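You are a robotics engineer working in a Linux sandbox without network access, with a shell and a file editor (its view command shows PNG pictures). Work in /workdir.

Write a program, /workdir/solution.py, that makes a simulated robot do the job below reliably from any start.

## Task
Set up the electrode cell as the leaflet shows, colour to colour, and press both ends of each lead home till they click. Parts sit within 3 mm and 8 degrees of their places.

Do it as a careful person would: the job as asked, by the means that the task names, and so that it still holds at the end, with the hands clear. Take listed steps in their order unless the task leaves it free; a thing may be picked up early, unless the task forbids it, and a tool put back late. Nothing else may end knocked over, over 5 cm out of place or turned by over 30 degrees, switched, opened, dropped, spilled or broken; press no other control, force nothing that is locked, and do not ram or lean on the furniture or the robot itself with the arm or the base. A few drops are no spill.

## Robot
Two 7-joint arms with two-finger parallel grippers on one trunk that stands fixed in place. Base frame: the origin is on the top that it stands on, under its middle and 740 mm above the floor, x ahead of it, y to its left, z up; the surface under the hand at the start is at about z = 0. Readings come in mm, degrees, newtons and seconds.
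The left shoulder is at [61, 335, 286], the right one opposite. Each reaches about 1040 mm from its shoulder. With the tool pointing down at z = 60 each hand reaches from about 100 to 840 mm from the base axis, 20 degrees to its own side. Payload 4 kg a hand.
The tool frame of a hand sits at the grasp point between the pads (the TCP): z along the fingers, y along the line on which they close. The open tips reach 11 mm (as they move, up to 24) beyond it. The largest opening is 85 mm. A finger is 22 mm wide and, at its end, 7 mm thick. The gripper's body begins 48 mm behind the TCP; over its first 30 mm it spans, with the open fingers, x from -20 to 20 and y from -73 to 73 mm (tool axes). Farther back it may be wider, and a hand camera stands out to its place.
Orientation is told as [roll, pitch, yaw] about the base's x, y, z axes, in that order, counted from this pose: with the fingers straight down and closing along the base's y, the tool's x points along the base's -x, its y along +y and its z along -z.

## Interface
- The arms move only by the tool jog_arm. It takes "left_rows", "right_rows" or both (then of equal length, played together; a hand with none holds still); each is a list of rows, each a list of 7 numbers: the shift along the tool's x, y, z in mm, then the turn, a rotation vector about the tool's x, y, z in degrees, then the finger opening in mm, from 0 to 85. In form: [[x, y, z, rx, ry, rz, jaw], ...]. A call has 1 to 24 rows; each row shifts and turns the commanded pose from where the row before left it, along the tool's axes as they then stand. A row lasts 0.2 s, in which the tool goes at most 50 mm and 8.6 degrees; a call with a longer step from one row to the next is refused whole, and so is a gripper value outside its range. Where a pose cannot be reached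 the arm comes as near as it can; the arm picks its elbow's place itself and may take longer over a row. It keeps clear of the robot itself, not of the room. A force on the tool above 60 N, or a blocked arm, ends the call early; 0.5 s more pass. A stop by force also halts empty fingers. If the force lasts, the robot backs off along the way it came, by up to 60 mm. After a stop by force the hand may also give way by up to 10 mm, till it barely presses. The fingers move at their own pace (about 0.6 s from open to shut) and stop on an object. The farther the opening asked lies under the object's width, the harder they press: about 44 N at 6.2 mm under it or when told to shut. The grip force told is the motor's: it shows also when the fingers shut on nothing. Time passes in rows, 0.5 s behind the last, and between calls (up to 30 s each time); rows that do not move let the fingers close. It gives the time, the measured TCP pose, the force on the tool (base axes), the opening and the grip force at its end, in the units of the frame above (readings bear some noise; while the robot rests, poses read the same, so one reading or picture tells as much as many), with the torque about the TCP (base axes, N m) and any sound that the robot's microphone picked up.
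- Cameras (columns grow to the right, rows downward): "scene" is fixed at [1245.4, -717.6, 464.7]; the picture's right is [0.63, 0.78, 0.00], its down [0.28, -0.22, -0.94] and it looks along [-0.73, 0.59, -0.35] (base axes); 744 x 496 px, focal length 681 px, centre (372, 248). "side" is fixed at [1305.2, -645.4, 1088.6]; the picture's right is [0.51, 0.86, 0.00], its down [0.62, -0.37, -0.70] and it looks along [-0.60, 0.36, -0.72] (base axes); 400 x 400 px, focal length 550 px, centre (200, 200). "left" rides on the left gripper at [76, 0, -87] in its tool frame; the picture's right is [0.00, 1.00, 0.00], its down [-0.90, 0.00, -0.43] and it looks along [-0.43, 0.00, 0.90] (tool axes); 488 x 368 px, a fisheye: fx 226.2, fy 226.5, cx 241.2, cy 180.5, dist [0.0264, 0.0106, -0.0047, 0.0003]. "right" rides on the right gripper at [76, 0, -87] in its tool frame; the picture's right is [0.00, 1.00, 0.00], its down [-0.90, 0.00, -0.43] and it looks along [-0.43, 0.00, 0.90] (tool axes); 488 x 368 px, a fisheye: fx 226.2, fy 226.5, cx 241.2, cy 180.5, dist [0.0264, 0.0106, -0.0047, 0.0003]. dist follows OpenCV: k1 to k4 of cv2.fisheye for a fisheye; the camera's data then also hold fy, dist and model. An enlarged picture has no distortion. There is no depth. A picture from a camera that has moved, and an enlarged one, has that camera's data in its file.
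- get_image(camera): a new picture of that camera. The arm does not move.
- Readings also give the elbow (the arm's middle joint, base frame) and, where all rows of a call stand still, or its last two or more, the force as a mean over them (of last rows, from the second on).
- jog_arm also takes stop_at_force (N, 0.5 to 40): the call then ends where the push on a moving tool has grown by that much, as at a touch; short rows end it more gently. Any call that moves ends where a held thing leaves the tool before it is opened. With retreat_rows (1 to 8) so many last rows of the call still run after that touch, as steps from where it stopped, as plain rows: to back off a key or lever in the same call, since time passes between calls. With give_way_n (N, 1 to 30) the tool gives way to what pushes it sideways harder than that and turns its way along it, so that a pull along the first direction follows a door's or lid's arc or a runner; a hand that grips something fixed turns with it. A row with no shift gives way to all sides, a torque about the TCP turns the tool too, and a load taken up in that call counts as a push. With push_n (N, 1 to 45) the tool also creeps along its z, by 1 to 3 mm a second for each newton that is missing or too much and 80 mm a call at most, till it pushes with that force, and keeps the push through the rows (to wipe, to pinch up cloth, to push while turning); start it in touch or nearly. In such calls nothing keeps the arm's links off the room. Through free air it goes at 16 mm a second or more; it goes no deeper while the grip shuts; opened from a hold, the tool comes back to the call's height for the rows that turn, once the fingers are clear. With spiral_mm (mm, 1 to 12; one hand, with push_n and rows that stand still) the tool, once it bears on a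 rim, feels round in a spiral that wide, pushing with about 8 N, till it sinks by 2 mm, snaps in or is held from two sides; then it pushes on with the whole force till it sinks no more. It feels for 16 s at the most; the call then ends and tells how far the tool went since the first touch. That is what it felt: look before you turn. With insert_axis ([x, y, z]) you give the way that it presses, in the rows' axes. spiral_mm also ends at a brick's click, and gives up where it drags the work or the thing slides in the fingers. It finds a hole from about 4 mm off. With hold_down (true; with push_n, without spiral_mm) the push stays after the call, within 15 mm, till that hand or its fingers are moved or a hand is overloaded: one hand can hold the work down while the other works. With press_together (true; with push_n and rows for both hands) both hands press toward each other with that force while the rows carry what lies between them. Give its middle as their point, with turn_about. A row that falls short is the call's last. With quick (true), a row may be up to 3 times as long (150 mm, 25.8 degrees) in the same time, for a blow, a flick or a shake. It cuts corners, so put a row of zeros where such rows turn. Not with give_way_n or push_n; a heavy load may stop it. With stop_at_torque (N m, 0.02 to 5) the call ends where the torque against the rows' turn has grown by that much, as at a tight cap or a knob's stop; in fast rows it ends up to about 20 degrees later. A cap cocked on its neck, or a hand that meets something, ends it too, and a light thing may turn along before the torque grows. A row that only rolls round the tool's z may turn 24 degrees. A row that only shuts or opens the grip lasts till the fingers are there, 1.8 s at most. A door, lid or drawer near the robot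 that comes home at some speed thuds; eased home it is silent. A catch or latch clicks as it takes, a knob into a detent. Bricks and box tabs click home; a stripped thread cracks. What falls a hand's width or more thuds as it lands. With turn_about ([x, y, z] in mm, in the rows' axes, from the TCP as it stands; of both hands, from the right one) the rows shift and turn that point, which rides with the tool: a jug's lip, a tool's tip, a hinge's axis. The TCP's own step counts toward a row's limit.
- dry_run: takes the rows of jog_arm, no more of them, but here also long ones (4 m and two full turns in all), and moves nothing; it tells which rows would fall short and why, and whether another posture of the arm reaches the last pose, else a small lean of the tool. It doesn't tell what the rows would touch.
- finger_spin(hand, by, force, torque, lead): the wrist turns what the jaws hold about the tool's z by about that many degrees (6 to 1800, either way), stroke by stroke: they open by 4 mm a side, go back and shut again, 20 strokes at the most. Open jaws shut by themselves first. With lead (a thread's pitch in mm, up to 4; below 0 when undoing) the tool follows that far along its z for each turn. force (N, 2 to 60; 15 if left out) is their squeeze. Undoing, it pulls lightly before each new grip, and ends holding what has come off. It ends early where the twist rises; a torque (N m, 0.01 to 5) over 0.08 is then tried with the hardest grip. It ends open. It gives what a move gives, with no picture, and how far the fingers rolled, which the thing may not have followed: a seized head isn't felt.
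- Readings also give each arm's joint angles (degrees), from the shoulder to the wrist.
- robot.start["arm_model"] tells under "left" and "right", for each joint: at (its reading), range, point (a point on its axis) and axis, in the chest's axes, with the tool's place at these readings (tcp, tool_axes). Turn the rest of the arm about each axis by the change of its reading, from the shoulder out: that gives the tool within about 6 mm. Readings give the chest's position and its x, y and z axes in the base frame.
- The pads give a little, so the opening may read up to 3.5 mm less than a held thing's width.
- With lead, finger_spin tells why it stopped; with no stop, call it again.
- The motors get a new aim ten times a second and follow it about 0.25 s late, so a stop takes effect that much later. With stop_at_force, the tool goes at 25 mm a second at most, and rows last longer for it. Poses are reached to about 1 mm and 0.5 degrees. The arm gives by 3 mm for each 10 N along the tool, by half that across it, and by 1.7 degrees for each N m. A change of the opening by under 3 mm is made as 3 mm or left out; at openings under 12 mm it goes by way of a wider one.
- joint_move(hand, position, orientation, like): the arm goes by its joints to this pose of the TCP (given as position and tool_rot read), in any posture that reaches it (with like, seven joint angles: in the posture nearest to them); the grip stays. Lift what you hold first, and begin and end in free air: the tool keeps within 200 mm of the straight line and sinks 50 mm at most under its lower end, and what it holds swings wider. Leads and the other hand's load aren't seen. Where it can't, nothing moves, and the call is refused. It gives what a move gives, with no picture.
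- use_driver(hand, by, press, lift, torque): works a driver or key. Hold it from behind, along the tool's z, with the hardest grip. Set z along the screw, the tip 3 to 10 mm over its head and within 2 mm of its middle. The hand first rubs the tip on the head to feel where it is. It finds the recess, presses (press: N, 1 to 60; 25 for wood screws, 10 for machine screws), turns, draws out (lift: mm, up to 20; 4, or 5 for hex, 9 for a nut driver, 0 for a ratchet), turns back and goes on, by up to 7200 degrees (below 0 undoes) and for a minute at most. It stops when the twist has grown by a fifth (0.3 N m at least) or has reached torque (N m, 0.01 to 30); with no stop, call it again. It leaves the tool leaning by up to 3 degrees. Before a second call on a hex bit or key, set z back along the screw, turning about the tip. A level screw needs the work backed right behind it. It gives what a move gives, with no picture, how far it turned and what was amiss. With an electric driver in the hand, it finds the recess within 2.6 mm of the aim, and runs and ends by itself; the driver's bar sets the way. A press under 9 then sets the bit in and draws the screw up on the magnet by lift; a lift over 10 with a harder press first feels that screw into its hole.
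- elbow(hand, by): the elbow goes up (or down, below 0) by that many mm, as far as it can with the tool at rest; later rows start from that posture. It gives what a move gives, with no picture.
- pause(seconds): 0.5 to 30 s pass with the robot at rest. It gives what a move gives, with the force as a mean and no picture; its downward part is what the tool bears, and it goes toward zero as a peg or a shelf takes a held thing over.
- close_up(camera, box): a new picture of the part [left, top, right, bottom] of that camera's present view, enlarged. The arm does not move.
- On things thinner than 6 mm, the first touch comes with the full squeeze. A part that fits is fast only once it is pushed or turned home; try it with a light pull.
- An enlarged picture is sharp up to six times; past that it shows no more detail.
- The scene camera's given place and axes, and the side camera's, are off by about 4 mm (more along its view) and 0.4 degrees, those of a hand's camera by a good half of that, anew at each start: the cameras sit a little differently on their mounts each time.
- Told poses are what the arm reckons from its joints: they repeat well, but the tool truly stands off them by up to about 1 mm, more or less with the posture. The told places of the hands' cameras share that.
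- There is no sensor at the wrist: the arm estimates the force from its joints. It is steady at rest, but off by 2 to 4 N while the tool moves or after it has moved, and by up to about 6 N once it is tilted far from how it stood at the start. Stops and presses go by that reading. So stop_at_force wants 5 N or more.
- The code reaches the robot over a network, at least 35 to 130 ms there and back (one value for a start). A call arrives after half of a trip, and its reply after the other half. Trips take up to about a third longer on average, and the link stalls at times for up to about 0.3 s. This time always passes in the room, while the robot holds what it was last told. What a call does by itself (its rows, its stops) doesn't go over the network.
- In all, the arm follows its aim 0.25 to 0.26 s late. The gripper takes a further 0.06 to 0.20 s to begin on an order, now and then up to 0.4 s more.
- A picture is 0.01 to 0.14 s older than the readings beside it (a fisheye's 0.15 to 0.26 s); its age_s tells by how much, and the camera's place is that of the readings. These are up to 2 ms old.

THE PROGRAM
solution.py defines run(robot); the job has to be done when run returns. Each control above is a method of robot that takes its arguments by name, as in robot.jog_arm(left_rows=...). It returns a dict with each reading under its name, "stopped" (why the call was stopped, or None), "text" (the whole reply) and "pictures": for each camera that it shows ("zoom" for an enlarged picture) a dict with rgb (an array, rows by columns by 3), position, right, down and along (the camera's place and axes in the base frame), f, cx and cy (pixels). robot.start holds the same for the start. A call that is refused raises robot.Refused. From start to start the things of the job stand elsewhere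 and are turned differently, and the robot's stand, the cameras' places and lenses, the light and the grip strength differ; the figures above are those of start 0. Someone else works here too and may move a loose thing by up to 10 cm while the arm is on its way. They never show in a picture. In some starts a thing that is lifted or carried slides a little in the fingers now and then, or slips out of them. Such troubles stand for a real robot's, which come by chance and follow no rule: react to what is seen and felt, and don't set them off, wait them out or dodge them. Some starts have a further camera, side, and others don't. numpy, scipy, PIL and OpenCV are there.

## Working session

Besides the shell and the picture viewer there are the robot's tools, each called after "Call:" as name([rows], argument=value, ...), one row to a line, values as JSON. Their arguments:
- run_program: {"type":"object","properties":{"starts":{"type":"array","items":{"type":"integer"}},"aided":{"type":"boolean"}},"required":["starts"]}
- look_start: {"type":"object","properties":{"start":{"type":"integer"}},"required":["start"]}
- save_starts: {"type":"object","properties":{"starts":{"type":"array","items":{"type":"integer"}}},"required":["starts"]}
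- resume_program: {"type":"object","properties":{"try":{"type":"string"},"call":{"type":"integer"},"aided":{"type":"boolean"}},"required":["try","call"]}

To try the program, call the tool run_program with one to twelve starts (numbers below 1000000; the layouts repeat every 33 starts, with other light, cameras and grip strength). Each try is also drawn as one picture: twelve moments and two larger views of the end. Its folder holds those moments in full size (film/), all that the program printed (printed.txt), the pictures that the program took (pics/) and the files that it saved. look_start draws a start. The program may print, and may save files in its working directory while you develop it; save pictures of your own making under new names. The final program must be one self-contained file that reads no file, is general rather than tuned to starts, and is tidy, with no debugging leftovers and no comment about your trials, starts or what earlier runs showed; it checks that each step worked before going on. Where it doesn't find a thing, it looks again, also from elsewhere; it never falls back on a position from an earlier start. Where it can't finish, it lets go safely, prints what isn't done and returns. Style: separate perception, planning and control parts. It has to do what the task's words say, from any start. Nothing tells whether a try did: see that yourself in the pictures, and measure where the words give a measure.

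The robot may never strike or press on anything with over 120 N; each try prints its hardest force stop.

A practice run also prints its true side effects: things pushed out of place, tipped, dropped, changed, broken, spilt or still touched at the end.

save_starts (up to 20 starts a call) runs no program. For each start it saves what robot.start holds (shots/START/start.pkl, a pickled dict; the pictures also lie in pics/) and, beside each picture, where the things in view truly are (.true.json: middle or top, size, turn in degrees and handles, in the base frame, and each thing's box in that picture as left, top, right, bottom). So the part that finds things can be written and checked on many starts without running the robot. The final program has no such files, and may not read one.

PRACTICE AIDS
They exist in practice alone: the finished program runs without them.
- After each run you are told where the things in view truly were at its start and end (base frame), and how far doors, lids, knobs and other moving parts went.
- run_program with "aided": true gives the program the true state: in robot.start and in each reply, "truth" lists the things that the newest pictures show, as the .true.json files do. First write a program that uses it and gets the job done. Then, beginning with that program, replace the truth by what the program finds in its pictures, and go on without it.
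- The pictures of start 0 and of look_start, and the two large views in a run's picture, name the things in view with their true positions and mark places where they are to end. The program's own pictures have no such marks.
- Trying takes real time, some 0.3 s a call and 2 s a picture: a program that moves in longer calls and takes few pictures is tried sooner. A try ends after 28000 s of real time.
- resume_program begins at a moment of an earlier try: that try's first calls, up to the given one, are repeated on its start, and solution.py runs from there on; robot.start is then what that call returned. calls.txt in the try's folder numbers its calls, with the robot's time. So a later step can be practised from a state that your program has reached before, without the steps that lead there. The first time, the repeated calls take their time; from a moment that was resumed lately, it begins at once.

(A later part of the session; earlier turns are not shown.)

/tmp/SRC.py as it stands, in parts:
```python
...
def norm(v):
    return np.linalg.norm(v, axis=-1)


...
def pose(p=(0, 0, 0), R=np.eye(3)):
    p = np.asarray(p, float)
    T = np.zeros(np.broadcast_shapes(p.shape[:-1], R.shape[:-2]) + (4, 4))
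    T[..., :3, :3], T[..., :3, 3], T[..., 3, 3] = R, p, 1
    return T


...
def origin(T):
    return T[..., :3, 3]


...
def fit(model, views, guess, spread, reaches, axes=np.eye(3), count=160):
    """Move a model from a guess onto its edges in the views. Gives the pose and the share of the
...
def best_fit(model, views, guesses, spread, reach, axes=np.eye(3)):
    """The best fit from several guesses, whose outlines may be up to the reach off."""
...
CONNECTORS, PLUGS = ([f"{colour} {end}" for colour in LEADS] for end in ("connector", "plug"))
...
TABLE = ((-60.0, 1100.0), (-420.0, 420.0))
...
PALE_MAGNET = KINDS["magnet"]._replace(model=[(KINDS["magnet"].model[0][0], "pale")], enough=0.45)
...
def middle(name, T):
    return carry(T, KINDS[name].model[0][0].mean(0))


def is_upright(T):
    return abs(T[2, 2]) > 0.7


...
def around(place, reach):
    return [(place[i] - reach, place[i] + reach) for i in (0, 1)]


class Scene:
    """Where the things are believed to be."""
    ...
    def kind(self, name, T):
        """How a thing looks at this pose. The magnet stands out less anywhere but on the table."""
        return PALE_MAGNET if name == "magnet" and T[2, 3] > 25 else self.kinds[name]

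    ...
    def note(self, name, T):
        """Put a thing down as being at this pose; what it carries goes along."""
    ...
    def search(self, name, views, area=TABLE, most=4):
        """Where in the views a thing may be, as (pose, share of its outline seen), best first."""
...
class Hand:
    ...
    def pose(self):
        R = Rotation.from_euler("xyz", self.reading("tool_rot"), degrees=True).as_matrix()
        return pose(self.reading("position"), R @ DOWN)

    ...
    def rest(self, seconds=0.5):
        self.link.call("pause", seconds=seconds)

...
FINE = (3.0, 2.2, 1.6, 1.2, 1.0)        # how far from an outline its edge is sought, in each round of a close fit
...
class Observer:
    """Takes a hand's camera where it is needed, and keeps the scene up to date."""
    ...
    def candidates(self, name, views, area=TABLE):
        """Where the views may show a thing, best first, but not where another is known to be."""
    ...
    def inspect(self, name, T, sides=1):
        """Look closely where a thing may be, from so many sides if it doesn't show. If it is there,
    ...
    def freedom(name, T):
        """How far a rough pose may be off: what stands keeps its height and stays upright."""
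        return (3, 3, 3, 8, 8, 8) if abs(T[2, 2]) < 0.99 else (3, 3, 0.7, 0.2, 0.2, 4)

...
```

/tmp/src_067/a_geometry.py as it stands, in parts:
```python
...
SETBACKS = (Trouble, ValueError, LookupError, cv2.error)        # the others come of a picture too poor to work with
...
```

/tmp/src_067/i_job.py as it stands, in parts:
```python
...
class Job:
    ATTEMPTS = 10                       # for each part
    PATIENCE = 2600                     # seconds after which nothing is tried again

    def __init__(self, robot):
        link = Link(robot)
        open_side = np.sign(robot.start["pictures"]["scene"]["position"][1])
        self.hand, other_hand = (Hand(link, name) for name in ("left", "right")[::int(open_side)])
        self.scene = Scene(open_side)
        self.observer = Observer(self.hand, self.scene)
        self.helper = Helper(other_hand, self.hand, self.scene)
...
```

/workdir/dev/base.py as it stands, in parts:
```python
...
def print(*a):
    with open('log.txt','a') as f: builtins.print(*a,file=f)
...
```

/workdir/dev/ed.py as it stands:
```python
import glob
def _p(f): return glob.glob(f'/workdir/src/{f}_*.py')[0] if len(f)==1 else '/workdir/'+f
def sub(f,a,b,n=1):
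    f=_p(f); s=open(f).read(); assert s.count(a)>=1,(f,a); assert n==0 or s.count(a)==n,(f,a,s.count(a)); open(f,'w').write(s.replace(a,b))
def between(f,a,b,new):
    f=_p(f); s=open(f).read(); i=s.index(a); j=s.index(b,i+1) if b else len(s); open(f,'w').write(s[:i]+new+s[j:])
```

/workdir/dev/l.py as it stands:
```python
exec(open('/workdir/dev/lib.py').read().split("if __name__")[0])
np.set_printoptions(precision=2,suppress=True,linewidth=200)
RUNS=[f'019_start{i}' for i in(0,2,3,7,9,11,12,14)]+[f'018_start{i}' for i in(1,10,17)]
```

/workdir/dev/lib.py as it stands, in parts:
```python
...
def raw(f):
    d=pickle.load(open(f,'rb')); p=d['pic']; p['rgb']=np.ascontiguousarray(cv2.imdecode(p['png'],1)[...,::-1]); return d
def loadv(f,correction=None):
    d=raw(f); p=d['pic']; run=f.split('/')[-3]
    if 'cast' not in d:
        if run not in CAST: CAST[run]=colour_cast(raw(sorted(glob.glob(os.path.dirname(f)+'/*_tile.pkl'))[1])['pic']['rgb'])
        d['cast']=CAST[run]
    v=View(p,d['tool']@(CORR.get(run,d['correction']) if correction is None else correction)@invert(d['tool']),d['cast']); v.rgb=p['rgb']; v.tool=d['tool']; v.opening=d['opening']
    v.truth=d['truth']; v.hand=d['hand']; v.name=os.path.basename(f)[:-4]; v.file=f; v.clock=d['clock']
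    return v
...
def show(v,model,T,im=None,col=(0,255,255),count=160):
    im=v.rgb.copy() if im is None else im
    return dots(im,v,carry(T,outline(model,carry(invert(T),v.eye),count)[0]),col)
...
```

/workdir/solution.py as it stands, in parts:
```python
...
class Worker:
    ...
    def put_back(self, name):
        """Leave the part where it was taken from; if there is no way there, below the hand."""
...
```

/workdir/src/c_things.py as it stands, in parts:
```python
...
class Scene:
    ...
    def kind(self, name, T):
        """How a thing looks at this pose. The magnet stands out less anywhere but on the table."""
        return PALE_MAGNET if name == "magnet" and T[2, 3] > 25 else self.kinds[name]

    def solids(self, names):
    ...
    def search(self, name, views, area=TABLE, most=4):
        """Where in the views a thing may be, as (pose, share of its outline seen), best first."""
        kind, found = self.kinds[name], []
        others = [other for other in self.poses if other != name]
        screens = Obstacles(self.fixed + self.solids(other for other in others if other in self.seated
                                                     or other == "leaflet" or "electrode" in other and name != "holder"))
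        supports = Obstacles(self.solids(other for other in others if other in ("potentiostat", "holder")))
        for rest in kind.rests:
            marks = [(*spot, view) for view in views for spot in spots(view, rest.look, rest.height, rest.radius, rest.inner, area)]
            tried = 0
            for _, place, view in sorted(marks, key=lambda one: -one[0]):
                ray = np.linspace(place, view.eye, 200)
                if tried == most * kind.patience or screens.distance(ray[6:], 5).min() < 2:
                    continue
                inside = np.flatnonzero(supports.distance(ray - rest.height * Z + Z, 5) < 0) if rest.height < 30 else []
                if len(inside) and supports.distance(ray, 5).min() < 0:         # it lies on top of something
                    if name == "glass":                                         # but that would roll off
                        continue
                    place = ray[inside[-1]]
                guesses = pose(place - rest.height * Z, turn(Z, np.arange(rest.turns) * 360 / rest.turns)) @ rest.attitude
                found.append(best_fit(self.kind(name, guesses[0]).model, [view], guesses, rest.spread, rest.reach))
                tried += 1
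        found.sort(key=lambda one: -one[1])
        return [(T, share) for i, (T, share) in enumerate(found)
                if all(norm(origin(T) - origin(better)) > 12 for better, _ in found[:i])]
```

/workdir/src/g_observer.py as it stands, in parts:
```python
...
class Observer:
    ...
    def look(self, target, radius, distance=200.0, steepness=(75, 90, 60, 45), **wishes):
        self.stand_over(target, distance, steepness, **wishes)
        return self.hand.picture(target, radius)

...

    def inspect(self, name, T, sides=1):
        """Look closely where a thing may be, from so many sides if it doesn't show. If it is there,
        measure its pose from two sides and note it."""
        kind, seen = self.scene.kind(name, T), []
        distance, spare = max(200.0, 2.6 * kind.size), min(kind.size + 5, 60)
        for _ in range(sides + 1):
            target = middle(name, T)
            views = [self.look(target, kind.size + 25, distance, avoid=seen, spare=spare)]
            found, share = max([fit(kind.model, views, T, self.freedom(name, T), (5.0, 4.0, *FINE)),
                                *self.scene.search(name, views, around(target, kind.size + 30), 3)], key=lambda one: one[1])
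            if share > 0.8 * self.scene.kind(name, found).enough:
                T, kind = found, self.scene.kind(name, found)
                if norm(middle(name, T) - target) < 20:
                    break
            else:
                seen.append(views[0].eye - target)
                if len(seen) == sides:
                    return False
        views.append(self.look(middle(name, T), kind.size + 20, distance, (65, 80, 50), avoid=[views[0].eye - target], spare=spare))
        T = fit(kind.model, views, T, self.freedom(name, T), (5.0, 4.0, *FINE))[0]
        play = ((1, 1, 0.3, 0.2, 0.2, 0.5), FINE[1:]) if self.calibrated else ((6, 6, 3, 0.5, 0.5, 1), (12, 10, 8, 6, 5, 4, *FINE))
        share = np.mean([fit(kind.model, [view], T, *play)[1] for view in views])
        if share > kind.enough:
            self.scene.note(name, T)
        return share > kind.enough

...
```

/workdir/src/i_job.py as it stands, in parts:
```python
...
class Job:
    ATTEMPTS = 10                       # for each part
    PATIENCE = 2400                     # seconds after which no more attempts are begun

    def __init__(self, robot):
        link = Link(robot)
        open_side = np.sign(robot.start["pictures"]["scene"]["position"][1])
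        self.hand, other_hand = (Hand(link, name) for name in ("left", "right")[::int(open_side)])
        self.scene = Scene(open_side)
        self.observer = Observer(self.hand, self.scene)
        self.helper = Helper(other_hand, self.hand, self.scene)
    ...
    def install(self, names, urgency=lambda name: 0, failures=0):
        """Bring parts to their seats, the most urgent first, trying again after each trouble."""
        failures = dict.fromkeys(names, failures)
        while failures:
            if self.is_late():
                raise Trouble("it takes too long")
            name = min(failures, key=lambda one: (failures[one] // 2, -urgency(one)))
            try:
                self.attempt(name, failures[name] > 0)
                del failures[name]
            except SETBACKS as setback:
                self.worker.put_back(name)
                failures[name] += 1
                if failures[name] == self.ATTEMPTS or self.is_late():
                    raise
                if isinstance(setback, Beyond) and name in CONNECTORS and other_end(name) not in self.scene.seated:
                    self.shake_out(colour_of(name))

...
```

```bash
cd /workdir; cat > dev/t59.py <<'E'
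exec(open('/workdir/dev/l.py').read())
from multiprocessing import Pool
def mk(D,f):
    d=raw(f); sc=Scene(1 if d['hand']=='left' else -1); sc.poses=dict(d['poses']); sc.seated=set(d['seated']); o=Observer.__new__(Observer); o.scene=sc; o.calibrated=True
    return sc,o
def one(D):
    V=[loadv(f) for f in sorted(glob.glob(D+'/v/v00[012]*_survey-.pkl'))][:4]
    fs=sorted(glob.glob(D+'/v/v00*inspect-potentiostat.pkl'))
    if not fs: return D
    sc,o=mk(D,fs[0]); was=sc.poses.get('magnet')
    for n in ['magnet',*PLUGS,*CONNECTORS]: sc.poses.pop(n,None)
    r=sc.search('magnet',V)
    return D[14:], None if was is None else origin(was).round(), [(origin(T).round().astype(int).tolist(),round(float(s),2)) for T,s in r[:3]]
with Pool(8) as P:
    for r in P.map(one,sorted(glob.glob('/workdir/runs/06[07]_*'))+sorted(glob.glob('/workdir/runs/05[5-9]_*'))): print(*r)
D='/workdir/runs/067_start162'
sc,o=mk(D,D+'/v/v0108_attempt-magnet.pkl'); v=loadv(D+'/v/v0108_attempt-magnet.pkl')
C=o.candidates('magnet',[v]); print([origin(T).round() for T in C])
for a,b in ((111,114),(135,138),(168,171)):
    vs=iter([loadv(D+f'/v/v{n:04d}_inspect-magnet.pkl') for n in (a,b,b+3)]); o.look=lambda *a,**k: next(vs)
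    print(o.inspect('magnet',C[0],2), origin(sc.poses.get('magnet',pose())), sc.poses.get('magnet',pose())[2,2])
E
python dev/t59.py
```

```text
060_start115 [430.  -0.  10.] [([430, 0, 10], 0.93), ([445, 76, 10], 0.48), ([662, -62, 82], 0.33)]
060_start116 [ 393. -304.   -0.] [([393, -304, 0], 0.93), ([388, -298, 9], 0.89), ([659, -69, 91], 0.5)]
060_start119 [329.  57.  10.] [([329, 57, 10], 0.96), ([319, 65, 9], 0.9), ([616, 124, 10], 0.47)]
060_start122 [ 308. -340.    9.] [([308, -340, 9], 0.93), ([330, 106, 10], 0.64), ([657, -68, 91], 0.5)]
060_start125 [ 257. -308.   10.] [([257, -308, 10], 0.92), ([520, 111, 10], 0.52), ([315, -184, 9], 0.52)]
060_start126 [ 501. -228.   -0.] [([501, -228, 0], 0.98), ([496, -222, 10], 0.86), ([613, 100, 10], 0.5)]
060_start127 [ 607. -268.   10.] [([607, -268, 10], 0.94), ([489, 81, 10], 0.44), ([497, 90, 0], 0.35)]
060_start128 [ 257. -298.   10.] [([257, -298, 10], 0.9), ([524, 64, 10], 0.56), ([164, -316, 10], 0.52)]
060_start129 [ 491. -219.   -0.] [([491, -219, 0], 0.95), ([659, -172, 91], 0.51), ([564, 133, 10], 0.44)]
060_start130 [ 605. -366.   10.] [([605, -366, 10], 0.9), ([612, -378, 9], 0.88), ([658, -73, 91], 0.51)]
060_start137 [ 604. -206.    9.] [([604, -206, 9], 0.9), ([532, -61, 91], 0.83), ([388, 135, 0], 0.63)]
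060_start150 [ 742. -291.   10.] [([742, -291, 10], 0.91), ([401, -313, 9], 0.5), ([448, 99, 10], 0.47)]
067_start133 [ 505. -315.    9.] [([505, -315, 9], 0.93), ([417, -69, 42], 0.61), ([420, -61, 32], 0.53)]
067_start141 [ 265. -304.   -0.] [([265, -304, 0], 0.97), ([391, -171, 43], 0.52), ([658, -168, 91], 0.52)]
067_start148 [432.  11.  10.] [([432, 11, 10], 0.91), ([662, -69, 91], 0.51)]
067_start152 [327.  60.   9.] [([327, 60, 9], 0.95), ([708, -164, 91], 0.52), ([710, -68, 91], 0.49)]
067_start155 [ 304. -343.   10.] [([304, -343, 10], 0.95), ([313, -354, 9], 0.83), ([653, -68, 91], 0.52)]
067_start158 [ 265. -314.   10.] [([265, -314, 10], 0.92), ([659, -67, 91], 0.51), ([505, 118, 10], 0.45)]
067_start159 [ 495. -222.    9.] [([495, -222, 9], 0.92), ([440, -67, 32], 0.6), ([631, 95, 10], 0.56)]
067_start160 [ 603. -269.    9.] [([603, -269, 9], 0.87), ([511, 87, 10], 0.54), ([656, -64, 91], 0.49)]
067_start162 [ 492. -216.   -0.] [([492, -216, 0], 0.97), ([486, -210, 10], 0.89), ([663, -179, 91], 0.51)]
067_start170 [ 609. -217.   10.] [([609, -217, 10], 0.91), ([586, 132, 10], 0.52), ([654, -71, 91], 0.49)]
067_start181 [432.   5.  -0.] [([432, 5, 0], 0.98), ([424, 12, 10], 0.93), ([472, 81, 10], 0.53)]
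067_start183 [ 740. -291.    9.] [([740, -291, 9], 0.92), ([398, -314, 9], 0.52), ([447, 99, 10], 0.44)]
055_start104 [ 607. -206.    9.] [([607, -206, 9], 0.92), ([607, -218, 0], 0.9), ([658, -70, 91], 0.49)]
055_start117 [ 741. -292.   10.] [([741, -292, 10], 0.93), ([396, -317, 9], 0.5), ([735, -85, 10], 0.46)]
055_start72 [ 681. -293.    9.] [([681, -293, 9], 0.92), ([754, -68, 91], 0.5), ([540, 81, 10], 0.49)]
055_start73 [ 634. -225.   -0.] [([634, -225, 0], 0.93), ([522, 111, 10], 0.54), ([380, -315, 0], 0.49)]
055_start76 [504.  52.  -0.] [([504, 52, 0], 0.97), ([744, 114, 10], 0.55), ([721, 110, 10], 0.43)]
055_start77 [372. 180.  -0.] [([372, 180, 0], 0.99), ([430, 167, 91], 0.52), ([708, -58, 9], 0.47)]
055_start82 [425.   7.  -0.] [([425, 7, 0], 0.98), ([447, 72, 10], 0.49), ([446, 80, 0], 0.31)]
055_start86 [333.  64.  -0.] [([333, 64, 0], 0.96), ([442, -164, 41], 0.51), ([710, -168, 91], 0.5)]
055_start89 [ 306. -336.   10.] [([306, -336, 10], 0.94), ([326, 119, 10], 0.55), ([543, 107, 10], 0.37)]
055_start92 [ 261. -313.   10.] [([261, -313, 10], 0.91), ([444, -57, 41], 0.63), ([653, -65, 91], 0.5)]
055_start93 [ 500. -230.   -0.] [([500, -230, 0], 0.96), ([499, -223, 10], 0.8), ([420, 89, 10], 0.57)]
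055_start94 [ 609. -269.   10.] [([609, -269, 10], 0.95), ([490, 84, 10], 0.49), ([308, 85, 0], 0.49)]
/ w o r k d i r / r u n s / 0 5 6 _ s t a r t 9 4
057_start16 [427.   9.  -0.] [([427, 9, 0], 0.95), ([429, 16, 10], 0.95), ([446, 77, 10], 0.48)]
057_start18 [ 742. -294.   10.] [([742, -294, 10], 0.94), ([402, -315, 9], 0.51), ([450, 96, 10], 0.49)]
057_start20 [328.  57.  10.] [([328, 57, 10], 0.95), ([636, 120, 10], 0.53), ([613, 119, 10], 0.48)]
057_start23 [ 307. -347.    9.] [([307, -347, 9], 0.9), ([487, -300, 9], 0.51), ([510, 117, 10], 0.48)]
057_start26 [ 266. -314.   10.] [([266, -314, 10], 0.92), ([321, -179, 9], 0.55), ([522, 116, 10], 0.53)]
057_start27 [ 498. -225.   -0.] [([498, -225, 0], 0.93), ([491, -222, 9], 0.84), ([612, 103, 10], 0.52)]
057_start5 [ 604. -215.    9.] [([604, -215, 9], 0.9), ([653, -70, 91], 0.49), ([573, 131, 10], 0.46)]
057_start94 [ 609. -269.   10.] [([609, -269, 10], 0.95), ([507, 85, 10], 0.53), ([489, 84, 10], 0.49)]
058_start16 [429.  16.  10.] [([429, 16, 10], 0.95), ([426, 9, 0], 0.95), ([447, 78, 10], 0.49)]
058_start18 [ 742. -294.   10.] [([742, -294, 10], 0.93), ([402, -315, 9], 0.51), ([451, 96, 10], 0.49)]
058_start20 [328.  57.  10.] [([328, 57, 10], 0.95), ([632, 121, 10], 0.54), ([613, 119, 10], 0.49)]
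058_start26 [ 262. -304.   10.] [([262, -304, 10], 0.92), ([522, 116, 10], 0.54), ([508, 120, 10], 0.49)]
058_start27 [ 498. -225.   -0.] [([498, -225, 0], 0.95), ([490, -221, 10], 0.85), ([657, -68, 91], 0.49)]
058_start5 [ 605. -215.   10.] [([605, -215, 10], 0.89), ([654, -70, 91], 0.48), ([573, 131, 10], 0.44)]
058_start89 [ 305. -336.   10.] [([305, -336, 10], 0.95), ([325, 119, 10], 0.55), ([659, -69, 91], 0.52)]
058_start94 [ 609. -269.   10.] [([609, -269, 10], 0.95), ([491, 84, 10], 0.5), ([308, 85, 0], 0.48)]
059_start16 [426.   9.  -0.] [([426, 9, 0], 0.96), ([429, 16, 10], 0.95), ([446, 77, 10], 0.51)]
059_start18 [ 742. -293.   10.] [([742, -293, 10], 0.94), ([402, -315, 9], 0.51), ([449, 96, 10], 0.48)]
059_start20 [327.  56.  10.] [([327, 56, 10], 0.95), ([633, 120, 10], 0.54), ([613, 119, 10], 0.48)]
059_start26 [ 267. -314.    9.] [([267, -314, 9], 0.92), ([524, 116, 10], 0.53), ([659, -179, 91], 0.52)]
059_start27 [ 498. -225.   -0.] [([498, -225, 0], 0.95), ([491, -222, 9], 0.85), ([657, -64, 91], 0.51)]
059_start5 [ 604. -215.    9.] [([604, -215, 9], 0.89), ([654, -70, 91], 0.49), ([575, 131, 10], 0.48)]
059_start89 [ 305. -336.   10.] [([305, -336, 10], 0.94), ([325, 119, 10], 0.55), ([657, -67, 91], 0.52)]
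059_start94 [ 609. -269.   10.] [([609, -269, 10], 0.95), ([307, 84, 0], 0.5), ([489, 84, 10], 0.49)]
[array([ 418., -170.,   34.]), array([394., -70.,  43.]), array([532., -70.,  91.]), array([244., -12.,  54.])]
True [ 418.1  -167.77   33.17] 0.999999996968885
True [ 418.35 -166.9    33.57] 0.999999979188271
True [ 417.91 -167.92   32.75] 0.9999999919375442
```

```bash
cd /workdir; python - <<'E'
exec(open('/workdir/dev/ed.py').read())
sub('c','''found.append(best_fit(self.kind(name, guesses[0]).model, [view], guesses, rest.spread, rest.reach))''','''found.append(best_fit(kind.model, [view], guesses, rest.spread, rest.reach))''')
E
cat > dev/t59.py <<'E'
exec(open('/workdir/dev/l.py').read())
def mk(D,f):
    d=raw(f); sc=Scene(1 if d['hand']=='left' else -1); sc.poses=dict(d['poses']); sc.seated=set(d['seated']); o=Observer.__new__(Observer); o.scene=sc; o.calibrated=True
    return sc,o
D='/workdir/runs/067_start162'
sc,o=mk(D,D+'/v/v0108_attempt-magnet.pkl'); v=loadv(D+'/v/v0108_attempt-magnet.pkl')
C=o.candidates('magnet',[v]); print([origin(T).round() for T in C])
for a,b in ((111,114),(135,138),(168,171)):
    vs=iter([loadv(D+f'/v/v{n:04d}_inspect-magnet.pkl') for n in (a,b,b+3)]); o.look=lambda *a,**k: next(vs)
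    print(o.inspect('magnet',C[0],2), origin(sc.poses.get('magnet',pose())), sc.poses.get('magnet',pose())[2,2])
for f in sorted(glob.glob(D+'/v/v0[12]*inspect-magnet.pkl'))[:26]:
    v=loadv(f); r=sc.search('magnet',[v],TABLE,3)
    print(v.name,[(origin(T).round().astype(int).tolist(),round(float(s),2),round(float(fit(PALE_MAGNET.model,[v],T,o.freedom('magnet',T),(5.,4.,*FINE))[1]),2)) for T,s in r[:3]])
E
python dev/t59.py
```

```text
[array([ 417., -170.,   34.]), array([402., -73.,  43.])]
True [ 418.09 -167.77   33.15] 0.9999999978471186
False [ 418.09 -167.77   33.15] 0.9999999978471186
True [ 417.92 -167.87   32.87] 0.9999999982040967
v0111_inspect-magnet [([405, -177, 43], 0.43, 0.5), ([418, -168, 34], 0.32, 0.46), ([460, -176, 43], 0.28, 0.31)]
v0114_inspect-magnet [([404, -161, 42], 0.41, 0.46), ([420, -173, 42], 0.36, 0.47), ([416, -138, 43], 0.21, 0.27)]
v0117_inspect-magnet [([408, -177, 43], 0.46, 0.5), ([442, -149, 43], 0.21, 0.25), ([443, -168, 33], 0.16, 0.21)]
v0120_inspect-magnet [([404, -72, 43], 0.4, 0.47), ([442, -69, 43], 0.36, 0.4)]
v0135_inspect-magnet [([405, -167, 43], 0.45, 0.5), ([471, -167, 43], 0.33, 0.36), ([441, -169, 33], 0.15, 0.2)]
v0138_inspect-magnet [([418, -167, 33], 0.49, 0.7), ([391, -165, 43], 0.43, 0.49), ([419, -174, 43], 0.38, 0.56)]
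v0141_inspect-magnet [([408, -178, 43], 0.39, 0.43), ([466, -178, 43], 0.32, 0.36), ([425, -173, 43], 0.31, 0.42)]
v0144_inspect-magnet [([660, -167, 92], 0.4, 0.44), ([668, -129, 92], 0.34, 0.39), ([632, -178, 92], 0.23, 0.28)]
v0147_inspect-magnet [([670, -165, 92], 0.46, 0.48), ([670, -136, 92], 0.32, 0.35), ([621, -172, 92], 0.29, 0.32)]
v0150_inspect-magnet [([659, -69, 91], 0.31, 0.41), ([622, -69, 91], 0.15, 0.26), ([626, -40, 0], 0.06, 0.17)]
v0153_inspect-magnet [([657, -65, 91], 0.31, 0.46), ([628, -58, 91], 0.15, 0.29), ([744, -133, 10], 0.12, 0.19)]
v0168_inspect-magnet [([405, -177, 43], 0.44, 0.5), ([418, -168, 33], 0.33, 0.48), ([463, -177, 43], 0.27, 0.33)]
v0171_inspect-magnet [([404, -160, 43], 0.41, 0.46), ([421, -171, 43], 0.41, 0.54), ([418, -143, 33], 0.14, 0.19)]
v0174_inspect-magnet [([413, -169, 43], 0.38, 0.58), ([444, -177, 43], 0.31, 0.39), ([402, -131, 43], 0.2, 0.24)]
v0177_inspect-magnet [([459, -65, 43], 0.43, 0.58), ([520, -54, 43], 0.29, 0.42), ([474, -81, 43], 0.16, 0.22)]
v0180_inspect-magnet [([542, -79, 92], 0.34, 0.4), ([541, -71, 82], 0.23, 0.28), ([471, -88, 43], 0.21, 0.27)]
v0183_inspect-magnet [([659, -71, 92], 0.45, 0.49), ([670, -102, 92], 0.35, 0.37), ([630, -63, 92], 0.24, 0.33)]
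v0186_inspect-magnet [([489, -66, 43], 0.27, 0.34), ([443, -65, 33], 0.24, 0.3), ([450, -61, 43], 0.21, 0.29)]
v0204_inspect-magnet [([195, -213, 10], 0.38, 0.43), ([244, -180, 10], 0.32, 0.41), ([222, -190, 9], 0.31, 0.39)]
v0214_inspect-magnet [([228, -202, 10], 0.3, 0.37), ([220, -163, 9], 0.25, 0.29), ([201, -210, 0], 0.22, 0.26)]
v0218_inspect-magnet [([659, -165, 91], 0.45, 0.48), ([659, -137, 91], 0.38, 0.4), ([638, -162, 91], 0.19, 0.22)]
v0221_inspect-magnet [([670, -170, 92], 0.47, 0.48), ([623, -178, 92], 0.33, 0.36), ([670, -137, 92], 0.31, 0.33)]
v0224_inspect-magnet []
v0239_inspect-magnet [([419, -168, 33], 0.38, 0.51), ([440, -166, 43], 0.32, 0.4), ([397, -128, 43], 0.31, 0.36)]
v0242_inspect-magnet [([418, -168, 33], 0.49, 0.67), ([391, -161, 43], 0.46, 0.51), ([391, -125, 43], 0.39, 0.47)]
v0245_inspect-magnet [([409, -168, 43], 0.42, 0.46), ([446, -177, 43], 0.36, 0.46), ([443, -168, 33], 0.25, 0.32)]
```

```bash
cd /workdir; python - <<'E'
exec(open('/workdir/dev/ed.py').read())
sub('c','''        """How a thing looks at this pose. The magnet stands out less anywhere but on the table."""
        return PALE_MAGNET if name == "magnet" and T[2, 3] > 25 else self.kinds[name]
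''','''        """How a thing looks at this pose. The magnet stands out less if it lies flat on top of something."""
        return PALE_MAGNET if name == "magnet" and T[2, 3] > 25 and is_upright(T) else self.kinds[name]
''')
between('g','    def inspect(self, name, T, sides=1):','        views.append(self.look(middle(name, T), kind.size + 20','''    def inspect(self, name, T, sides=1):
        """Look closely where a thing may be, from so many sides if it doesn't show. If it is there,
        measure its pose from two sides and note it."""
        scene, seen = self.scene, []
        kind = scene.kind(name, T)
        distance, spare = max(200.0, 2.6 * kind.size), min(kind.size + 5, 60)
        for _ in range(sides + 1):
            target = middle(name, T)
            views = [self.look(target, kind.size + 25, distance, avoid=seen, spare=spare)]
            fits = [fit(kind.model, views, T, self.freedom(name, T), (5.0, 4.0, *FINE)),
                    *scene.search(name, views, around(target, kind.size + 30), 3)]
            sureness = [share / scene.kind(name, found).enough for found, share in fits]
            if max(sureness) > 0.8:
                T = fits[np.argmax(sureness)][0]
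                kind = scene.kind(name, T)
                if norm(middle(name, T) - target) < 20:
                    break
            else:
                seen.append(views[0].eye - target)
                if len(seen) == sides:
                    return False
''')
sub('g','''        if share > kind.enough:
            self.scene.note(name, T)
        return share > kind.enough''','''        if share > kind.enough:
            scene.note(name, T)
        return share > kind.enough''')
E
sed -n '/def inspect(self/,/return share > kind.enough/p' src/g_observer.py; python dev/t59.py | head -4
cat > dev/t60.py <<'E'
exec(open('/workdir/dev/l.py').read())
from multiprocessing import Pool
def one(D):
    out=[]
    for name in ('potentiostat','holder','glass','magnet','lid'):
        fs=sorted(glob.glob(D+f'/v/v0*_inspect-{name}.pkl'))
        if name=='potentiostat': fs=fs[2:]
        if len(fs)<2: continue
        d=raw(fs[0]); sc=Scene(1 if d['hand']=='left' else -1); sc.poses=dict(d['poses']); sc.seated=set(d['seated']); o=Observer.__new__(Observer); o.scene=sc; o.calibrated=True
        if name not in sc.poses: continue
        vs=iter([loadv(f) for f in fs[:4]]); o.look=lambda *a,**k: next(vs)
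        try: r=o.inspect(name,sc.poses[name],1)
        except StopIteration: r='more'
        t=d['truth'].get({'holder':'electrode holder','glass':'glass cell','magnet':'stirring magnet','lid':'cell lid'}.get(name,name))
        out.append((name[:3],bool(r),(origin(sc.poses[name])[:2]-t['centre'][:2]).round().tolist()))
    return D[14:],out
with Pool(8) as P:
    for r in P.map(one,sorted(glob.glob('/workdir/runs/067_*'))): print(*r)
E
python dev/t60.py
```

```text
    def inspect(self, name, T, sides=1):
        """Look closely where a thing may be, from so many sides if it doesn't show. If it is there,
        measure its pose from two sides and note it."""
        scene, seen = self.scene, []
        kind = scene.kind(name, T)
        distance, spare = max(200.0, 2.6 * kind.size), min(kind.size + 5, 60)
        for _ in range(sides + 1):
            target = middle(name, T)
            views = [self.look(target, kind.size + 25, distance, avoid=seen, spare=spare)]
            fits = [fit(kind.model, views, T, self.freedom(name, T), (5.0, 4.0, *FINE)),
                    *scene.search(name, views, around(target, kind.size + 30), 3)]
            sureness = [share / scene.kind(name, found).enough for found, share in fits]
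            if max(sureness) > 0.8:
                T = fits[np.argmax(sureness)][0]
                kind = scene.kind(name, T)
                if norm(middle(name, T) - target) < 20:
                    break
            else:
                seen.append(views[0].eye - target)
                if len(seen) == sides:
                    return False
        views.append(self.look(middle(name, T), kind.size + 20, distance, (65, 80, 50), avoid=[views[0].eye - target], spare=spare))
        T = fit(kind.model, views, T, self.freedom(name, T), (5.0, 4.0, *FINE))[0]
        play = ((1, 1, 0.3, 0.2, 0.2, 0.5), FINE[1:]) if self.calibrated else ((6, 6, 3, 0.5, 0.5, 1), (12, 10, 8, 6, 5, 4, *FINE))
        share = np.mean([fit(kind.model, [view], T, *play)[1] for view in views])
        if share > kind.enough:
            scene.note(name, T)
        return share > kind.enough
[array([ 417., -170.,   34.]), array([402., -73.,  43.])]
True [ 418.09 -167.77   33.15] 0.9999999978471186
True [ 418.35 -166.89   33.76] 0.999999995964452
True [ 417.92 -167.87   32.87] 0.9999999982040967
067_start133 [('pot', True, [-1.0, -1.0]), ('hol', True, [-1.0, -1.0]), ('gla', True, [-0.0, -0.0]), ('mag', True, [-1.0, 0.0]), ('lid', True, [-12.0, 3.0])]
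067_start141 [('pot', True, [-1.0, 0.0]), ('hol', True, [-1.0, 0.0]), ('gla', True, [-2.0, 1.0]), ('mag', True, [-1.0, 1.0]), ('lid', True, [6.0, -9.0])]
067_start148 [('pot', True, [1.0, -1.0]), ('hol', True, [1.0, -1.0]), ('gla', True, [1.0, -0.0]), ('mag', True, [1.0, -0.0]), ('lid', True, [10.0, -9.0])]
067_start152 [('pot', True, [2.0, 2.0]), ('hol', True, [2.0, 1.0]), ('gla', True, [1.0, 1.0]), ('mag', True, [1.0, 2.0]), ('lid', True, [4.0, 14.0])]
067_start155 [('pot', True, [-1.0, -1.0]), ('hol', True, [1.0, -1.0]), ('gla', True, [-0.0, -1.0]), ('mag', True, [-0.0, -2.0]), ('lid', True, [-0.0, -14.0])]
067_start158 [('pot', True, [1.0, 1.0]), ('hol', True, [2.0, 0.0]), ('gla', True, [1.0, 0.0]), ('mag', True, [1.0, -0.0]), ('lid', True, [2.0, 12.0])]
067_start159 [('pot', True, [1.0, 0.0]), ('hol', True, [1.0, 0.0]), ('gla', True, [0.0, 0.0]), ('mag', True, [1.0, 0.0])]
067_start160 [('pot', True, [-1.0, 1.0]), ('hol', True, [-0.0, 1.0]), ('gla', True, [0.0, 0.0]), ('mag', True, [0.0, -0.0]), ('lid', True, [-12.0, -1.0])]
067_start162 [('pot', True, [1.0, -1.0]), ('hol', True, [1.0, -1.0]), ('gla', True, [1.0, -1.0]), ('mag', True, [1.0, -0.0])]
067_start170 [('pot', True, [-2.0, -1.0]), ('hol', True, [-2.0, -1.0]), ('gla', True, [-1.0, -1.0]), ('mag', True, [-1.0, -1.0]), ('lid', True, [-13.0, 2.0])]
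067_start181 [('pot', True, [1.0, 2.0]), ('hol', True, [1.0, 2.0]), ('gla', True, [1.0, 2.0]), ('mag', True, [1.0, 1.0]), ('lid', True, [10.0, -8.0])]
067_start183 [('pot', True, [-1.0, 1.0]), ('hol', True, [-1.0, 0.0]), ('gla', True, [-1.0, 0.0]), ('mag', True, [-1.0, 0.0]), ('lid', True, [8.0, -8.0])]
```

```bash
cd /workdir; python - <<'E'
exec(open('/workdir/dev/ed.py').read())
sub('i','PATIENCE = 2400 ','PATIENCE = 2600 ')
sub('i','''            except SETBACKS as setback:
                self.worker.put_back(name)
                failures[name] += 1
''','''            except SETBACKS as setback:
                print(f"Setback with the {name}: {setback}.")
                self.worker.put_back(name)
                failures[name] += 1
''')
E
dev/mk.sh src/*.py; python - <<'E'
import ast,builtins,re,symtable
s=open('/workdir/solution.py').read(); t=ast.parse(s)
g={}; exec(compile(s,'solution.py','exec'),g)
def walk(st):
    for y in st.get_symbols():
        if y.is_global() and y.is_referenced() and y.get_name() not in g and not hasattr(builtins,y.get_name()): print('undefined',y.get_name(),st.get_name())
        if st.get_type()=='function' and y.is_local() and y.is_assigned() and not y.is_referenced() and y.get_name()!='_' and not any(y.get_name() in [z.get_name() for z in c.get_symbols()] for c in st.get_children()): print('unused local',y.get_name(),st.get_name())
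    for c in st.get_children(): walk(c)
walk(symtable.symtable(s,'s','exec'))
for n in ast.walk(t):
    if isinstance(n,(ast.FunctionDef,ast.ClassDef)) and len(re.findall(r'\b'+n.name+r'\b',s))<2: print('unused',n.name)
for k in g:
    if len(re.findall(r'\b'+re.escape(k)+r'\b',s))==1: print('once',k)
print(len(s.splitlines()), max(map(len,s.splitlines())), re.findall(r'truth|pickle|open\(|start \d',s))
E
cat src/a_geometry.py | head -70; sed -n '/    def attempt/,$p' src/i_job.py
```

```text
undefined i top
undefined colour top
undefined x top
undefined y top
undefined z top
unused local face finger_solids
unused local tip finger_solids
unused local end genexpr
unused local guesses find_ends
unused local radius hand_spheres
unused local y hand_spheres
unused local z hand_spheres
unused local radius load_spheres
unused local goals handy_poses
unused local goal_costs handy_poses
unused local postures plan_touch
unused local postures plan_pinch
unused local postures plan_press
unused local rivals candidates
unused local play inspect
unused local views locate_glass
unused local scene do
2675 140 []
"""Set up the electrode cell as its leaflet shows.

The glass goes into the ring, the magnet into the glass, the lid on top with its fork round the
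rod, the gas tube and the electrodes into the holes of their colours, the connectors onto the
electrodes and the plugs into their sockets.

The file has five parts: geometry, perception, planning, control and the job itself.
Lengths are in mm, angles in degrees (joint angles in radians), poses are 4 x 4 matrices.
"""
import re
from contextlib import contextmanager, nullcontext, suppress
from typing import NamedTuple

import cv2
import numpy as np
from scipy import ndimage
from scipy.spatial.transform import Rotation

# ======================================================================================
# Geometry
# ======================================================================================

X, Y, Z = np.eye(3)
DOWN = np.diag([-1.0, 1.0, -1.0])       # the tool's axes at roll = pitch = yaw = 0


class Trouble(Exception):
    """A step didn't work out; it may be tried again."""


class Beyond(Trouble):
    """A thing is out of sight or out of reach where it lies."""


SETBACKS = (Trouble, ValueError, LookupError, cv2.error)        # the others come of a picture too poor to work with


def norm(v):
    return np.linalg.norm(v, axis=-1)


def dot(a, b):
    return (a * b).sum(-1, keepdims=True)


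def unit(v):
    v = np.asarray(v, float)
    return v / np.maximum(norm(v), 1e-9)[..., None]


def angle(a, b):
    return np.degrees(np.arccos(np.clip(dot(unit(a), unit(b))[..., 0], -1, 1)))


def heading(degrees, elevation=0.0):
    a, e = np.broadcast_arrays(np.radians(degrees), np.radians(elevation))
    return np.stack([np.cos(a) * np.cos(e), np.sin(a) * np.cos(e), np.sin(e)], -1)


def grid(*values):
    """All combinations of the values, as one flat array for each."""
    return [g.ravel() for g in np.meshgrid(*[np.asarray(v, float) for v in values], indexing="ij")]


def turn(axis, degrees):
    """Rotation matrices about a unit axis."""
    k = np.cross(np.eye(3), np.asarray(axis, float)[..., None, :])
    a = np.radians(degrees)[..., None, None]
    return np.eye(3) + np.sin(a) * k + (1 - np.cos(a)) * (k @ k)

    def attempt(self, name, again):
        """One try at bringing a part to its seat. After a failed one, things may be elsewhere: even in their seats."""
        scene, observer, sort, clicked = self.scene, self.observer, sort_of(name), False
        if sort == "plug":
            observer.find_sockets()
        elif again and name == "glass":
            observer.locate("potentiostat")
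        elif again and sort == "electrode" and scene.racked:
            observer.locate("holder")
        if not (again and observer.check(name)):
            if again and sort == "connector":
                self.restore(SEATS[name][0])
            plan = self.pick(name)
            if sort == "connector" and other_end(name) not in scene.seated:
                self.worker.lay_out(name, plan)
            clicked = self.put_in(name, plan)
            if not observer.check(name):
                raise Trouble(f"the {name} isn't in its seat")
        if sort in TAILS and (not clicked or scene.is_proud(name)):
            if not (self.worker.press_home(name) and observer.check(name)):
                raise Trouble(f"the {name} doesn't click")
        if name == "magnet":
            self.centre_magnet()
        scene.seated.add(name)
        scene.misses.clear()

    def install(self, names, urgency=lambda name: 0, failures=0):
        """Bring parts to their seats, the most urgent first, trying again after each trouble."""
        failures = dict.fromkeys(names, failures)
        while failures:
            if self.is_late():
                raise Trouble("it takes too long")
            name = min(failures, key=lambda one: (failures[one] // 2, -urgency(one)))
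            try:
                self.attempt(name, failures[name] > 0)
                del failures[name]
            except SETBACKS as setback:
                print(f"Setback with the {name}: {setback}.")
                self.worker.put_back(name)
                failures[name] += 1
                if failures[name] == self.ATTEMPTS or self.is_late():
                    raise
                if isinstance(setback, Beyond) and name in CONNECTORS and other_end(name) not in self.scene.seated:
                    self.shake_out(colour_of(name))

    def restore(self, name):
        """Look whether a part is still in its seat, and put it in again if it isn't."""
        if not self.observer.check(name) or sort_of(name) in TAILS and self.scene.is_proud(name):
            self.scene.seated.discard(name)
            self.install([name], failures=1)
        self.scene.seated.add(name)

    def plug_urgency(self, name):
        """First come plugs that lie where the other cables will hang; else these lie best if the nearest to the cell is first."""
        x, y, _ = origin(invert(self.scene.poses["potentiostat"]) @ self.scene.poses.get(name, pose()))
        return 1000 + y if x > -150 and y > -160 and name in self.scene.poses else -SOCKETS[colour_of(name)]

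    def do(self):
        scene = self.scene
        self.prepare()
        for name in SEATS:
            if sort_of(name) not in TAILS:
                self.install([name])
        self.unwedge()
        self.install(CONNECTORS)
        self.observer.sketch(PLUGS, self.observer.survey())
        self.install(PLUGS, self.plug_urgency)
        for name in CONNECTORS + PLUGS:
            self.restore(name)

    def undone(self):
        return [name for name in SEATS if name not in self.scene.seated]

    def withdraw(self):
        """Take both hands well clear."""
        with suppress(Trouble):
            self.observer.stand_over(np.array([350, 200 * self.scene.open_side, 0.0]), 520, (90, 75, 60), spare=340)


def run(robot):
    job = Job(robot)
    try:
        job.do()
    except SETBACKS as setback:
        print(f"Given up: {setback}.")
    job.withdraw()
    if job.undone():
        print("Not done:", ", ".join(job.undone()))
```

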